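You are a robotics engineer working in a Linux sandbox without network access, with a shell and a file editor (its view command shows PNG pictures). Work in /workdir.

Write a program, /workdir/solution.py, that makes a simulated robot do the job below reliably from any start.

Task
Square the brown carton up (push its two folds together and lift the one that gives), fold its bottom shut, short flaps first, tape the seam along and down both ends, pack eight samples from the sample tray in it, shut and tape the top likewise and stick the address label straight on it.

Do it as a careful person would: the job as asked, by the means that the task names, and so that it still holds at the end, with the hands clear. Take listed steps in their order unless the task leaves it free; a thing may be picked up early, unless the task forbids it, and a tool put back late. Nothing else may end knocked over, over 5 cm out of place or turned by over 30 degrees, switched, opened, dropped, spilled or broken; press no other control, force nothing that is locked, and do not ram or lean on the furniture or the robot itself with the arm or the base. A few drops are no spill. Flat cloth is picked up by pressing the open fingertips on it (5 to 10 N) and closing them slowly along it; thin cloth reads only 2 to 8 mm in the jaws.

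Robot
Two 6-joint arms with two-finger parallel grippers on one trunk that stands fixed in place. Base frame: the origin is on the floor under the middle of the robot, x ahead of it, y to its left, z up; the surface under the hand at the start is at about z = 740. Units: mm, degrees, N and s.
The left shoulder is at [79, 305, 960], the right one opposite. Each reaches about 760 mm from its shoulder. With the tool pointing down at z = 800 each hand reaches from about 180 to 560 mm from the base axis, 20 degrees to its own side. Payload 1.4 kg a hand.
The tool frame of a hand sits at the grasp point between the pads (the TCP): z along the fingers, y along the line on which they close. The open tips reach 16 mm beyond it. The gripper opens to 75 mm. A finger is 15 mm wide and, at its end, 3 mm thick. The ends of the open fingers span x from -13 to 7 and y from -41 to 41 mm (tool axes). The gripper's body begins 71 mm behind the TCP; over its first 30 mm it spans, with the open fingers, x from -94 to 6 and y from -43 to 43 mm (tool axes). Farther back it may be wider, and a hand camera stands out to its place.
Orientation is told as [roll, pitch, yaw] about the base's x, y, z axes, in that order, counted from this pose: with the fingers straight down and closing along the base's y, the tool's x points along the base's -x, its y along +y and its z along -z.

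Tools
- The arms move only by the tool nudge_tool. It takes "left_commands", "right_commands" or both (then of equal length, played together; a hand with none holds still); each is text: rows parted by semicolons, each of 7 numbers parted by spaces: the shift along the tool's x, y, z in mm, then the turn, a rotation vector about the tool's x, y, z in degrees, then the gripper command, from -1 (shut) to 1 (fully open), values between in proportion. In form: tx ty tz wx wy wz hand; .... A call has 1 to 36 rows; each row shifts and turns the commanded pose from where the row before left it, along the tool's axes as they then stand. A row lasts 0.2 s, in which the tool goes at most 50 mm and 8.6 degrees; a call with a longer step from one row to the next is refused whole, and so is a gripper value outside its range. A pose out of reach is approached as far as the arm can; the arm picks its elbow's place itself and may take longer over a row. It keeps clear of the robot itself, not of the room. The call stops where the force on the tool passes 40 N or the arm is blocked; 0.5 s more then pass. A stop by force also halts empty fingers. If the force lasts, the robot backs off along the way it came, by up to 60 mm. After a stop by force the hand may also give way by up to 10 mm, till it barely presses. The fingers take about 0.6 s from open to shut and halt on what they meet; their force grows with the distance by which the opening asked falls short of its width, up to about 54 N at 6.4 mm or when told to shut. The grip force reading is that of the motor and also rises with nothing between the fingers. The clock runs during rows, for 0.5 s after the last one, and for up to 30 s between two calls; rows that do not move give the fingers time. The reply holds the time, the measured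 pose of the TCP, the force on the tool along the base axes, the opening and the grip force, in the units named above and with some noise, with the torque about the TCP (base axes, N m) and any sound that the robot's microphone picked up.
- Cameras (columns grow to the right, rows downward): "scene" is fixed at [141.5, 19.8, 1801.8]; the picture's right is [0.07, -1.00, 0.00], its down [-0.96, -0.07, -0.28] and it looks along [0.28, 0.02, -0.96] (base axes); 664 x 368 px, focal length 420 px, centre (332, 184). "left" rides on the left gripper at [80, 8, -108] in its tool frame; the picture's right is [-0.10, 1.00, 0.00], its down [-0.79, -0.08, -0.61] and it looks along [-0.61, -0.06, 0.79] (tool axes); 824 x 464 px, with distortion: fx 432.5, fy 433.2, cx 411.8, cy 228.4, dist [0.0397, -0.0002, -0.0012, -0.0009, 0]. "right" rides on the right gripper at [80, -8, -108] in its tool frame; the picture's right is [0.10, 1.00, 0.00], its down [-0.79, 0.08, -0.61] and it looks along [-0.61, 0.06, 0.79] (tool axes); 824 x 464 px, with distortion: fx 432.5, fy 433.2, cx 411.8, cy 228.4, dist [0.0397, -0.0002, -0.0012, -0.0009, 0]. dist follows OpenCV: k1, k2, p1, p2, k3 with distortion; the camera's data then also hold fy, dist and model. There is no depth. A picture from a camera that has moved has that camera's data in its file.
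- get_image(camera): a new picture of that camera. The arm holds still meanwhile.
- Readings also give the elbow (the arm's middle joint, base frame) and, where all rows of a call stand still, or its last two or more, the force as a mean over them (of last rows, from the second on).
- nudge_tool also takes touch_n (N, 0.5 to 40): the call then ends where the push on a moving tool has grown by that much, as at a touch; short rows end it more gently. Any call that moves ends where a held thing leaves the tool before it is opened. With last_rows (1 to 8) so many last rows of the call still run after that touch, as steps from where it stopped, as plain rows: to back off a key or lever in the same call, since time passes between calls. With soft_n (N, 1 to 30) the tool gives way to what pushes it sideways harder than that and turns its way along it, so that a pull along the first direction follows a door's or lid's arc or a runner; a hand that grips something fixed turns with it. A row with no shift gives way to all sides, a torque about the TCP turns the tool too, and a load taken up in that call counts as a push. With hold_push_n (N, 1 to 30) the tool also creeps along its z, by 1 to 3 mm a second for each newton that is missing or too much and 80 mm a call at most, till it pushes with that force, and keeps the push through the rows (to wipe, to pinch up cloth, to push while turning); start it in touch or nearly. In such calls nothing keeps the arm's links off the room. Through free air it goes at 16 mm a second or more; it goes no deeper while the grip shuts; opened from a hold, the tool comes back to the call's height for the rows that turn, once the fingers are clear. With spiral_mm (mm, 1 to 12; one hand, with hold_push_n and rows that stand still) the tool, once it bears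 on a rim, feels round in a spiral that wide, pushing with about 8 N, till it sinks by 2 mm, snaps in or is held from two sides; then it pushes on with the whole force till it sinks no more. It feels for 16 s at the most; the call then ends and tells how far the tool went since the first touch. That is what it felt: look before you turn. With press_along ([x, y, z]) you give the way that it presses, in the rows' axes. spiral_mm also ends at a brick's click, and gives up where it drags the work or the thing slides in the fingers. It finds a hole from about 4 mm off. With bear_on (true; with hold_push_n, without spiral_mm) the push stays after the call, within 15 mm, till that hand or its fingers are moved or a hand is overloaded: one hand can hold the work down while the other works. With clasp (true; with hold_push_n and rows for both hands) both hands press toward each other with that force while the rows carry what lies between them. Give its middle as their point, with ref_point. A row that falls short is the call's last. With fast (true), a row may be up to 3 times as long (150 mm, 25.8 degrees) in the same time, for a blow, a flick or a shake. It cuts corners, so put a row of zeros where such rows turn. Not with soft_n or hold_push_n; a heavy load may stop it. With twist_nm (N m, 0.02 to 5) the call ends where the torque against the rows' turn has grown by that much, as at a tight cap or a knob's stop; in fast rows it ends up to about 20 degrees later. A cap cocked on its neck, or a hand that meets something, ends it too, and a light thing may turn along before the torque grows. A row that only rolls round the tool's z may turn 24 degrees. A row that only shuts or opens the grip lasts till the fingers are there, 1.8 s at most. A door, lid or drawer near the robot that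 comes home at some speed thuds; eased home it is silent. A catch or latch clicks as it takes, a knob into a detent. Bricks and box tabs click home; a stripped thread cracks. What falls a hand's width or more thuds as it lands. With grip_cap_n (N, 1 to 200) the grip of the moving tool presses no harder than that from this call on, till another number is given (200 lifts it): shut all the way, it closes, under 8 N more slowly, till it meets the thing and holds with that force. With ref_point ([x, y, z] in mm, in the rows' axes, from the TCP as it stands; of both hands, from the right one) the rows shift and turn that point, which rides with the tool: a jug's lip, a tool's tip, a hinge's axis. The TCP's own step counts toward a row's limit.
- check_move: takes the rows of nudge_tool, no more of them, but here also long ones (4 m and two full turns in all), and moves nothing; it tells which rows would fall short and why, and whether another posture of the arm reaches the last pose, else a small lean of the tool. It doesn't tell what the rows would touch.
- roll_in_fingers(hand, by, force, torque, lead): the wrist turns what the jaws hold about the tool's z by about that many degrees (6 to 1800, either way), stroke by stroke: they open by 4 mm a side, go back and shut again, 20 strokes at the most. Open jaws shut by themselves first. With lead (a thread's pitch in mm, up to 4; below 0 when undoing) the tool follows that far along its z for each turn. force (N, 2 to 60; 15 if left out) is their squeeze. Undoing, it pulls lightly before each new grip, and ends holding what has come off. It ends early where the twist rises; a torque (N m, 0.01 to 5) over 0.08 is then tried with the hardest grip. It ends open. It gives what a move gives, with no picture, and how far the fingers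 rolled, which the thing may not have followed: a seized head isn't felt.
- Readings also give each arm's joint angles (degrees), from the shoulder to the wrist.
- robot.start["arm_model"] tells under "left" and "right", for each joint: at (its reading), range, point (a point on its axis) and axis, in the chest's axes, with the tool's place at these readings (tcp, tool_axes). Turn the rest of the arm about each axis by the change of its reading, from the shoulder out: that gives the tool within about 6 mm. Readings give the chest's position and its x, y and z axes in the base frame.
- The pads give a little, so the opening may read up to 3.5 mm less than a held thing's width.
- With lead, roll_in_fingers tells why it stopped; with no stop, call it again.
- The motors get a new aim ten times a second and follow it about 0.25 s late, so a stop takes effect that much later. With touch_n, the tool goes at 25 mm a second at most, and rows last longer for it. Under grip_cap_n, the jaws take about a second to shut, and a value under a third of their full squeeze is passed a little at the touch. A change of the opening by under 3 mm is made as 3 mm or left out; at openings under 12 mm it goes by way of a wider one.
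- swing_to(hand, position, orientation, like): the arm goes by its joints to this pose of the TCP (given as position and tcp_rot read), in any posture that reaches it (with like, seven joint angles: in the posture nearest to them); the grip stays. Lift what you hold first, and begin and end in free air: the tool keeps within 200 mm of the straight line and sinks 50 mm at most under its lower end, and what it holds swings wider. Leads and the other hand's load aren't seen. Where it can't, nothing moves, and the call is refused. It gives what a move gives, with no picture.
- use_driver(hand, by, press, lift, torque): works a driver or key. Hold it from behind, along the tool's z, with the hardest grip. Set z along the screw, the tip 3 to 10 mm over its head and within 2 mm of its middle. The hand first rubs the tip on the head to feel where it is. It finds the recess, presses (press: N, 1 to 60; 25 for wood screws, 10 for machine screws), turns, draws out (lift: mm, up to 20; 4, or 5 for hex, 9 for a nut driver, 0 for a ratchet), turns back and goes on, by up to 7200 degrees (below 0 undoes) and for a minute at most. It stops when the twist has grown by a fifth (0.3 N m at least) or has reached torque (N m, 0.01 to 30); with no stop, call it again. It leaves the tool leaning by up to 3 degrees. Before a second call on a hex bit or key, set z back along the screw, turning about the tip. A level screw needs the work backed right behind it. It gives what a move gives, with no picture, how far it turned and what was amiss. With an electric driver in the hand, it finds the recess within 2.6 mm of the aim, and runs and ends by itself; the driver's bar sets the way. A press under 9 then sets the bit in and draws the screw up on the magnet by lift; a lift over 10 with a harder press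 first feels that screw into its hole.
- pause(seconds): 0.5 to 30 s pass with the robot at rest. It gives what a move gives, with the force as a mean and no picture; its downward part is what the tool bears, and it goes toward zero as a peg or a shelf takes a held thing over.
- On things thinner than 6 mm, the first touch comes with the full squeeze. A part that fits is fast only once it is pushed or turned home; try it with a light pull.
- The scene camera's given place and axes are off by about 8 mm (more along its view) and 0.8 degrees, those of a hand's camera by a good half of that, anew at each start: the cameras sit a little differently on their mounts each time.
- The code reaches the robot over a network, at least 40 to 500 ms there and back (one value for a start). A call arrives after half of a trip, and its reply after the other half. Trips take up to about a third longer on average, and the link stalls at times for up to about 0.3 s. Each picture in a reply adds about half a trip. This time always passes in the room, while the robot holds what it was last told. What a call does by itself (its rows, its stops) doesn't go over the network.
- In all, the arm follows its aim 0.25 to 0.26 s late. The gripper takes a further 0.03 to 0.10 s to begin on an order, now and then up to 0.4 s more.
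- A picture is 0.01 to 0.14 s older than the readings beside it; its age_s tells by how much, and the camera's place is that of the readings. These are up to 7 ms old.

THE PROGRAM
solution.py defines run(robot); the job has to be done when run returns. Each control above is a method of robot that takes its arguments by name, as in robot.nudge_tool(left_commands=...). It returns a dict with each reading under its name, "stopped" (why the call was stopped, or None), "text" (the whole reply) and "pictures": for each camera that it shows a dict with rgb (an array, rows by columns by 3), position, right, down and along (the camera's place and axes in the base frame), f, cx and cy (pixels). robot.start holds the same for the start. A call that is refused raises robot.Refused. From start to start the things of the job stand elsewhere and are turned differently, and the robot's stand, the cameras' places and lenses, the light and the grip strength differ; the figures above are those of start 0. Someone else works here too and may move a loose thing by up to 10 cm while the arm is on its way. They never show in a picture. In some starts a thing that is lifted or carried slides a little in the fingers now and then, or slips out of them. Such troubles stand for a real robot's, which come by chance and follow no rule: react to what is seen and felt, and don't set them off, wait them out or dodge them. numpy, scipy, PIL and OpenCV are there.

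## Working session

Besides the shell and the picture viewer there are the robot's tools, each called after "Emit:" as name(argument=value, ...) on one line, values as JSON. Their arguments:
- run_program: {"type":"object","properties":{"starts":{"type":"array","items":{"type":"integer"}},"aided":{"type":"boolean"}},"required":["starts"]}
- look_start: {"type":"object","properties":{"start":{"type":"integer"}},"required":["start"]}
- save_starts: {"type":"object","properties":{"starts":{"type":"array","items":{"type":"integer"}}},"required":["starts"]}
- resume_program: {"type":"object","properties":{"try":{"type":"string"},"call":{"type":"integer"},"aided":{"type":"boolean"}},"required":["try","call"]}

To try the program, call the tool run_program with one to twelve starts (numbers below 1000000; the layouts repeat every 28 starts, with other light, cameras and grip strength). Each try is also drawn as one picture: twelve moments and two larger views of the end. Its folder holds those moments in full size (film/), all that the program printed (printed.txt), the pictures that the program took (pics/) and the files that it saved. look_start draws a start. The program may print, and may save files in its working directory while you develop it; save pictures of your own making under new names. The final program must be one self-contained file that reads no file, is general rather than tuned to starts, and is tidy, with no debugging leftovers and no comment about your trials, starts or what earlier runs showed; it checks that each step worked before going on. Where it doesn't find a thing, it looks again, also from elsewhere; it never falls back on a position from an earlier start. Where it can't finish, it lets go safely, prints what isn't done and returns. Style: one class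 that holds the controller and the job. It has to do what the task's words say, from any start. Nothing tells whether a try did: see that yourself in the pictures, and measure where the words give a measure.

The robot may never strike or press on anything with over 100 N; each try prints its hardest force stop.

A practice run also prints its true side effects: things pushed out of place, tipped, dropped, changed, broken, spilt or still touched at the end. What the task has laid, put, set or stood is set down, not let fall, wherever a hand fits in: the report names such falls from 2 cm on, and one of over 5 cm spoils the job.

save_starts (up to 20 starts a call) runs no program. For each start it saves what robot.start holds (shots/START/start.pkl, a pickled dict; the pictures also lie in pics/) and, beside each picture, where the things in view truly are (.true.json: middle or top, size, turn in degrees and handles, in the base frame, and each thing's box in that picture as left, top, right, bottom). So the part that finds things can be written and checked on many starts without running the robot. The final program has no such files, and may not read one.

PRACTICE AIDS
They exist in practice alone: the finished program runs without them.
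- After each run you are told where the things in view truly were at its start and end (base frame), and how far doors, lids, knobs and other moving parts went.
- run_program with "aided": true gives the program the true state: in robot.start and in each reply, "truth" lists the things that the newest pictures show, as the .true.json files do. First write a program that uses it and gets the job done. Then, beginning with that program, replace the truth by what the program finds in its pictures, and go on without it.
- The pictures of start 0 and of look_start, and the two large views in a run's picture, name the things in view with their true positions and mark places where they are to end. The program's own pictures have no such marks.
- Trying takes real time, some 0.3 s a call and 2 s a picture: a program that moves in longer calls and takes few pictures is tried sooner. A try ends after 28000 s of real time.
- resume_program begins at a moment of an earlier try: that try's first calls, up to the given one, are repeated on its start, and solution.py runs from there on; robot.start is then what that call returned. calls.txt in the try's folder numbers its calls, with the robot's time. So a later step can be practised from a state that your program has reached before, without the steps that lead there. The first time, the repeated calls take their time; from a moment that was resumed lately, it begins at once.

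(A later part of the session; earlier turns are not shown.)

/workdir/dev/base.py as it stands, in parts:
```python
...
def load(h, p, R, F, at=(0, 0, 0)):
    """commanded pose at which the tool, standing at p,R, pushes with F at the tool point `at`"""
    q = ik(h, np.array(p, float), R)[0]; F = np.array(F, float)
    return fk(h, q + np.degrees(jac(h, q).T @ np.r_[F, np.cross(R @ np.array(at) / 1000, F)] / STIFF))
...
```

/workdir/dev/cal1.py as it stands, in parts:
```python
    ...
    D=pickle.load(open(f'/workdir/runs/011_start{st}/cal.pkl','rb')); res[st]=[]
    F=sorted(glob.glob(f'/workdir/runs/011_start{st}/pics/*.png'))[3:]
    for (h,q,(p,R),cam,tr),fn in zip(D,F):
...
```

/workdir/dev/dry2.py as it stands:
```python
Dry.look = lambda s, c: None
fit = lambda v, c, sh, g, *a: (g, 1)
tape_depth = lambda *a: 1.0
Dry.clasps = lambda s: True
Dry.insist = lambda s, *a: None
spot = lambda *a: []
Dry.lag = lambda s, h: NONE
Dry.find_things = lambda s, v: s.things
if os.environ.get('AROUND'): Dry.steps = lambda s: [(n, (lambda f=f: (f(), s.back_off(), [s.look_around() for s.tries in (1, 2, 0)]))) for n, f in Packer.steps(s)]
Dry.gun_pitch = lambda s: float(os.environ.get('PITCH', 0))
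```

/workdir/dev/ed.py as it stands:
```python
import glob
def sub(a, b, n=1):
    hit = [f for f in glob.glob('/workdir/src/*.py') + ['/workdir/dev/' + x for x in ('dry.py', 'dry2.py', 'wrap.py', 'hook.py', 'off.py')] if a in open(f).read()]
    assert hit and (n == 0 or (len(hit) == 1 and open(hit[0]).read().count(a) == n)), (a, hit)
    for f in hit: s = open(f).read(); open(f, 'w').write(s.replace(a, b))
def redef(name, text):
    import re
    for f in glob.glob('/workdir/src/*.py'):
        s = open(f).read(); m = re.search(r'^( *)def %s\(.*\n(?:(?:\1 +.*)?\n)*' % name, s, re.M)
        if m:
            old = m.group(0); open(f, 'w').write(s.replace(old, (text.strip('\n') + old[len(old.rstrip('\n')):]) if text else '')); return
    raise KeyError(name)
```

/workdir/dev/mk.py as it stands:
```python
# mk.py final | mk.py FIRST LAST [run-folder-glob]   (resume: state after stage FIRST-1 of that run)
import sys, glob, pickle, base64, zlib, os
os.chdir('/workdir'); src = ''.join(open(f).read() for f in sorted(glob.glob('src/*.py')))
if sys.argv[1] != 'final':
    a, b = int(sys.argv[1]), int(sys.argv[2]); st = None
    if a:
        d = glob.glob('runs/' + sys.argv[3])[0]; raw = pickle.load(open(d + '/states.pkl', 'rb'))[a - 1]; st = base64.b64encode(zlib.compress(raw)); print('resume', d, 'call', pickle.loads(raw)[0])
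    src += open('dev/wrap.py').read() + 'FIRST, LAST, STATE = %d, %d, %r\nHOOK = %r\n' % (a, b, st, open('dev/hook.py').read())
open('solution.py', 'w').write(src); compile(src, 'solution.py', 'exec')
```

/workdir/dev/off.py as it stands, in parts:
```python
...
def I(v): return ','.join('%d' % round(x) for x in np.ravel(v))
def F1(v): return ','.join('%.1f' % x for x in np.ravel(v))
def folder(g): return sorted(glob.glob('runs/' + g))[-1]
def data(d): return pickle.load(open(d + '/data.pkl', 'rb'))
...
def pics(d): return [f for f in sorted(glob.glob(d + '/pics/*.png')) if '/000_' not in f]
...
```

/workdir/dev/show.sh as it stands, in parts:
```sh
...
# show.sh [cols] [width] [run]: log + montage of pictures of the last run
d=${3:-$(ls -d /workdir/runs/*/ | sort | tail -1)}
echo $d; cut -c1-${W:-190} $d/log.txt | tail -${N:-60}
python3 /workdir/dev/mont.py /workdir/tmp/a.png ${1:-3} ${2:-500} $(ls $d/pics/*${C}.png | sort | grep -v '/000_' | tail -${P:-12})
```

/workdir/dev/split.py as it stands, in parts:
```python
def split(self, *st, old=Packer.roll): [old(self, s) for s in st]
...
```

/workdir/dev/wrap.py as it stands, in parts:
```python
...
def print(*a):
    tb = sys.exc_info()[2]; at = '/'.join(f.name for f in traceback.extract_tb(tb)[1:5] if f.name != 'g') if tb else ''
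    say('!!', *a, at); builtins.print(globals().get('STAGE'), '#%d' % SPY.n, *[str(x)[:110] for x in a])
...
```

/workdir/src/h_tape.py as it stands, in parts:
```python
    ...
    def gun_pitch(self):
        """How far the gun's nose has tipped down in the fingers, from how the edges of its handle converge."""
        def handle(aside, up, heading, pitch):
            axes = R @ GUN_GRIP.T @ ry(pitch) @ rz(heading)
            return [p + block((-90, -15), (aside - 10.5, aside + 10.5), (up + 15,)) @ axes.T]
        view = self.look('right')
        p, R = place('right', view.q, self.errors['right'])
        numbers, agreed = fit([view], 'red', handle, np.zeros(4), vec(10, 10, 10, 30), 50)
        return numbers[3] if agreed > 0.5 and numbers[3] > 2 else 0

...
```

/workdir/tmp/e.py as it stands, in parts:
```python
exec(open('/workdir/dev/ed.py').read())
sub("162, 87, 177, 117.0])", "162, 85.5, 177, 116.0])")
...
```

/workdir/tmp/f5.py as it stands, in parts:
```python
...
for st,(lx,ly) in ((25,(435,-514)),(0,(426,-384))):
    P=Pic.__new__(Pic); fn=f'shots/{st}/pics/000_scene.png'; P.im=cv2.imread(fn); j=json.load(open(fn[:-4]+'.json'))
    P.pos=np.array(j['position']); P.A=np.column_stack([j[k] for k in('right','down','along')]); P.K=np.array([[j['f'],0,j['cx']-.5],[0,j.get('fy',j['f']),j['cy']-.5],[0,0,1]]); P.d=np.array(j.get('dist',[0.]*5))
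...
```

```bash
cd /workdir && python3 - <<'E'
exec(open('/workdir/dev/ed.py').read())
sub("numbers[3] > 2 else 0","numbers[3] > 2.5 else 0")
E
python3 - <<'E'
exec(open('/workdir/dev/off.py').read())
for g in ('091_start56','091_start63','091_start75'):
    d=folder(g); D=data(d); G=[c for c in D if c['call']=='get_image']
    for c,f in zip(G,pics(d)[-len(G):]):
        if c['at'].startswith(('tape_gaps','count_samples')) or (c['at'].startswith('take') and c['n']<260):
            j=json.load(open(f[:-4]+'.json')); print(g,c['at'],f.split('/')[-1],I(j['position']),F1(j['along']),F1(j['down']))
E
```

```text
091_start56 take:676 180_right.png 268,-251,928 0.8,-0.0,-0.6 0.6,0.0,0.8
091_start56 tape_gaps:1187 220_left.png 537,139,1097 -0.3,-0.7,-0.6 -0.6,-0.3,0.7
091_start56 take:676 259_left.png 451,320,892 1.0,-0.0,-0.1 0.1,-0.1,1.0
091_start56 take:676 273_left.png 439,386,891 1.0,0.2,-0.1 0.2,-0.1,1.0
091_start56 take:676 287_left.png 309,366,932 0.9,0.1,-0.5 0.5,-0.0,0.9
091_start56 count_samples:1288 423_left.png 365,-45,1096 0.3,0.2,-0.9 0.6,0.7,0.3
091_start56 count_samples:1288 425_left.png 329,-17,1095 0.3,0.2,-0.9 0.6,0.7,0.3
091_start56 tape_gaps:1187 526_left.png 568,135,1024 -0.3,-0.7,-0.6 -0.6,-0.4,0.7
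091_start63 take:676 188_right.png 214,-293,924 0.8,0.1,-0.6 0.6,0.1,0.8
091_start63 tape_gaps:1187 228_left.png 538,150,1078 -0.4,-0.7,-0.6 -0.5,-0.3,0.8
091_start63 take:676 267_left.png 380,402,885 0.9,0.2,-0.3 0.3,-0.0,1.0
091_start63 count_samples:1288 434_left.png 369,-16,1101 0.2,0.2,-1.0 0.6,0.7,0.3
091_start63 count_samples:1288 436_left.png 349,-1,1099 0.2,0.2,-1.0 0.6,0.7,0.3
091_start63 tape_gaps:1187 572_left.png 570,153,1007 -0.4,-0.7,-0.6 -0.5,-0.4,0.8
091_start75 take:676 180_right.png 358,-235,923 0.9,0.0,-0.5 0.5,0.0,0.9
091_start75 tape_gaps:1187 221_left.png 546,177,1087 -0.3,-0.8,-0.6 -0.5,-0.4,0.8
091_start75 take:676 260_left.png 506,419,890 1.0,0.2,-0.2 0.2,-0.0,1.0
091_start75 take:676 275_left.png 505,354,889 1.0,0.0,-0.2 0.2,-0.1,1.0
091_start75 count_samples:1288 427_left.png 389,-12,1110 0.2,0.2,-1.0 0.6,0.8,0.3
091_start75 count_samples:1288 429_left.png 356,11,1108 0.2,0.2,-1.0 0.6,0.8,0.3
091_start75 tape_gaps:1187 529_left.png 581,177,1018 -0.3,-0.8,-0.6 -0.5,-0.4,0.8
```

```bash
cd /workdir && cat > dev/check.py <<'E'
# check.py GLOB [first last]: one row per try: bottom tape (near, far), samples, top tape far, finished top with label
import sys,glob,json,cv2,numpy as np
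rows=[]
runs=sorted(glob.glob('/workdir/runs/'+sys.argv[1]))
if len(sys.argv)>2: runs=runs[int(sys.argv[2]):int(sys.argv[3])]
for d in runs:
    F=[f for f in sorted(glob.glob(d+'/pics/*.png'),key=lambda f:int(f.split('/')[-1].split('_')[0])) if '/000_' not in f]
    J=[json.load(open(f[:-4]+'.json')) for f in F]; left=[i for i,f in enumerate(F) if f.endswith('left.png') and i>45]
    far=[i for i in left if F[i-1].endswith('scene.png') and J[i]['along'][0]<-0.1 and J[i]['along'][1]<-0.55]
    cnt=[i for i in left if J[i]['along'][2]<-0.88 and J[i]['down'][1]>0.5 and abs(J[i]['position'][1])<120]
    c=cnt[-1] if cnt else len(F); bot=[i for i in far if i<c]; top=[i for i in far if i>c]
    def im(i,box):
        if i is None: return np.zeros((230,300,3),np.uint8)
        a=cv2.imread(F[i])[::-1,::-1]; return cv2.resize(a[box[1]:box[3],box[0]:box[2]],(300,230),interpolation=cv2.INTER_AREA)
    A=(200,130,636,464); B=(110,30,676,464)
    r=np.hstack([im(bot[-1]-2 if bot else None,A),im(bot[-1] if bot else None,B),im(c if cnt else None,(200,130,636,464)),im(top[-1] if top else None,B),im(len(F)-2,A)])
    cv2.putText(r,d.split('start')[-1],(4,20),0,0.7,(255,0,255),2); rows.append(r)
cv2.imwrite('/workdir/tmp/a.png',np.vstack(rows))
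E
python3 dev/check.py '091*' 0 4; python3 dev/mk.py final; cp -r src bak/src092; grep -n "#" solution.py | cut -c1-140; python3 - <<'E'
import random
random.seed(20270101); s=[]
while len(s)<30:
    n=random.randrange(1000,999999)
    if n%28 not in [x%28 for x in s[-19:]]: s.append(n)
print(s,[x%28 for x in s])
E
```

```text
18:# The arms: joint ranges, link lengths and weights (N), stiffness of the motors (N m/rad),
19:# and the give (degrees per N m) and play (degrees) of the gears, which the readings leave out.
193:# The carton: half its inner length and width, half its height between the long flaps' creases, a flap, the board.
195:# The tape gun as it lies, from its middle, with x toward its roller.
197:# Where the fingers pinch a long flap: its side, the place along it and above its crease, and their slope.
200:# How the hands clasp the carton to tip it: the point on its left side, the tool's point that bears there (the heels
201:# of the fingers or their tips), the hand's lean, opening and push, and the x at which the carton is set down.
206:# Where samples go, three on each short flap and two between them: the side of the seam, the fingers' tilt as they
207:# grip, enter and end, and the rank by distance of the sample that suits this tilt.
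268:# Usual size of an arm's errors: joint zeros, shift and tilt of its base, shift and turn of its camera, zoom (%).
527:    # Moving the arms
711:    # Seeing
883:    # Squaring and turning the carton
1011:    # Folding the flaps
1096:    # Taping
1211:    # Packing
1292:    # Labelling
1330:    # The job
[876902, 879789, 822955, 841720, 563880, 259737, 688552, 794409, 8826, 244170, 371799, 650062, 119644, 271736, 513122, 503628, 245479, 475661, 182061, 164278, 560971, 59610, 909150, 881161, 213424, 403384, 709123, 871371, 163789, 337270] [26, 1, 7, 12, 16, 9, 4, 21, 6, 10, 15, 14, 0, 24, 22, 20, 3, 25, 5, 2, 19, 26, 18, 1, 8, 16, 23, 11, 17, 10]
```

View /workdir/tmp/a.png

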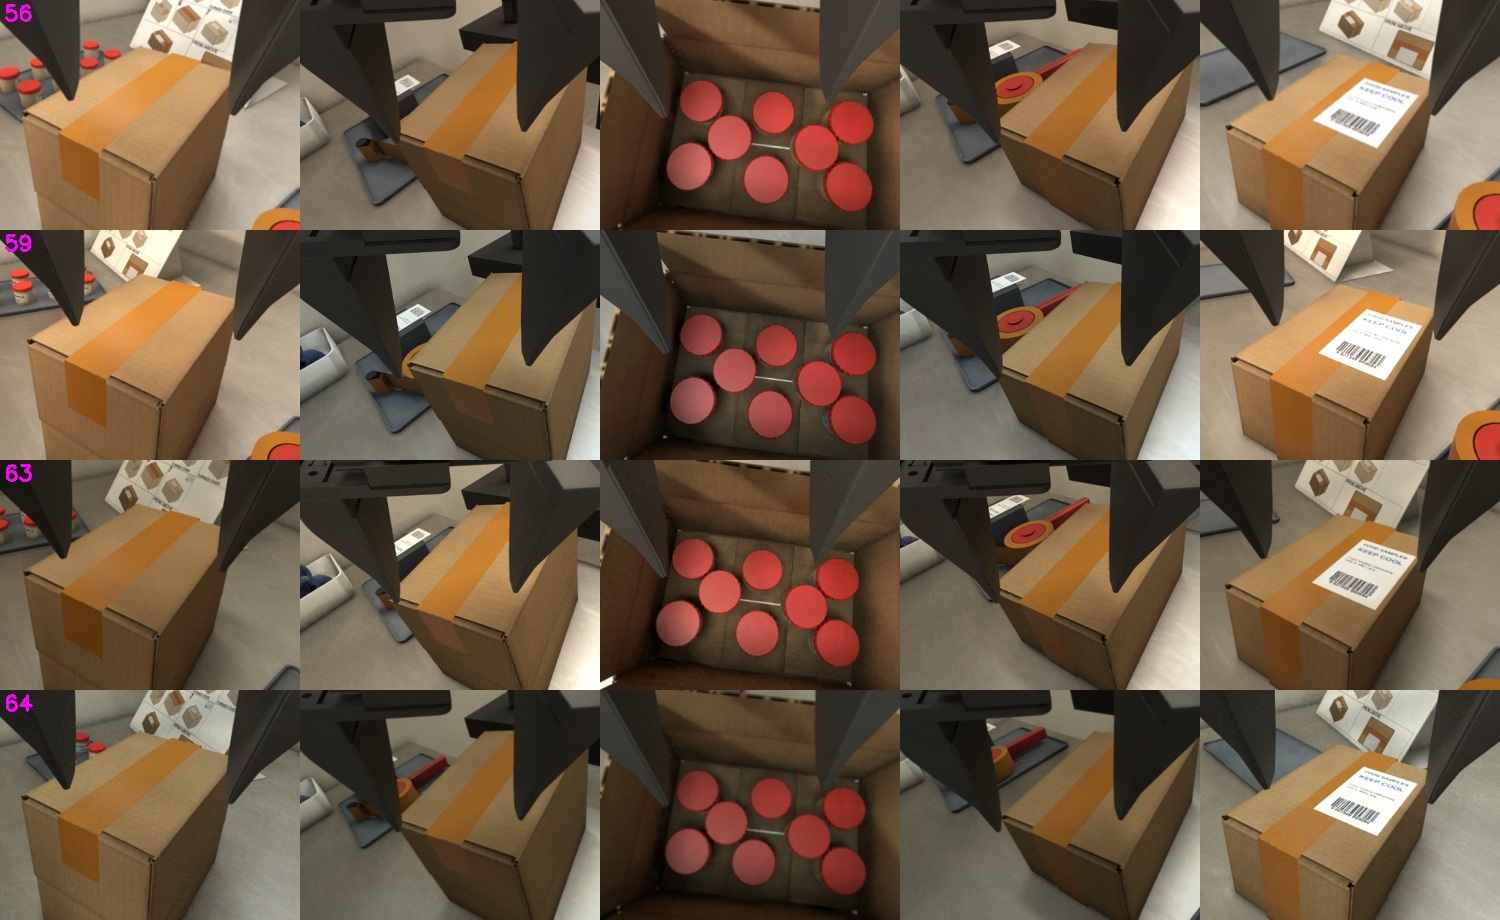

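```bash
cd /workdir; grep -c -E "SPY|pickle|open\(|truth" solution.py; tail -22 solution.py
```

```text
0

    def insist(self, fine, flaw):
        """Begin the step anew for a flaw; tell of one that stays, and go on."""
        expect(fine or self.tries > 1, flaw)
        if not fine:
            self.flaws.append(flaw)

    def work(self):
        steps = self.steps()
        try:
            while steps:
                self.attempt(steps[0][1])
                steps.pop(0)
            print('The carton is packed, taped and labelled', *self.flaws, sep=', but ')
        except Exception as trouble:
            print(f'Stopped, as {trouble}. Not done:', ', '.join(dict(steps)))
        with suppress(Exception):
            self.back_off()


def run(robot):
    Packer(robot).work()
```

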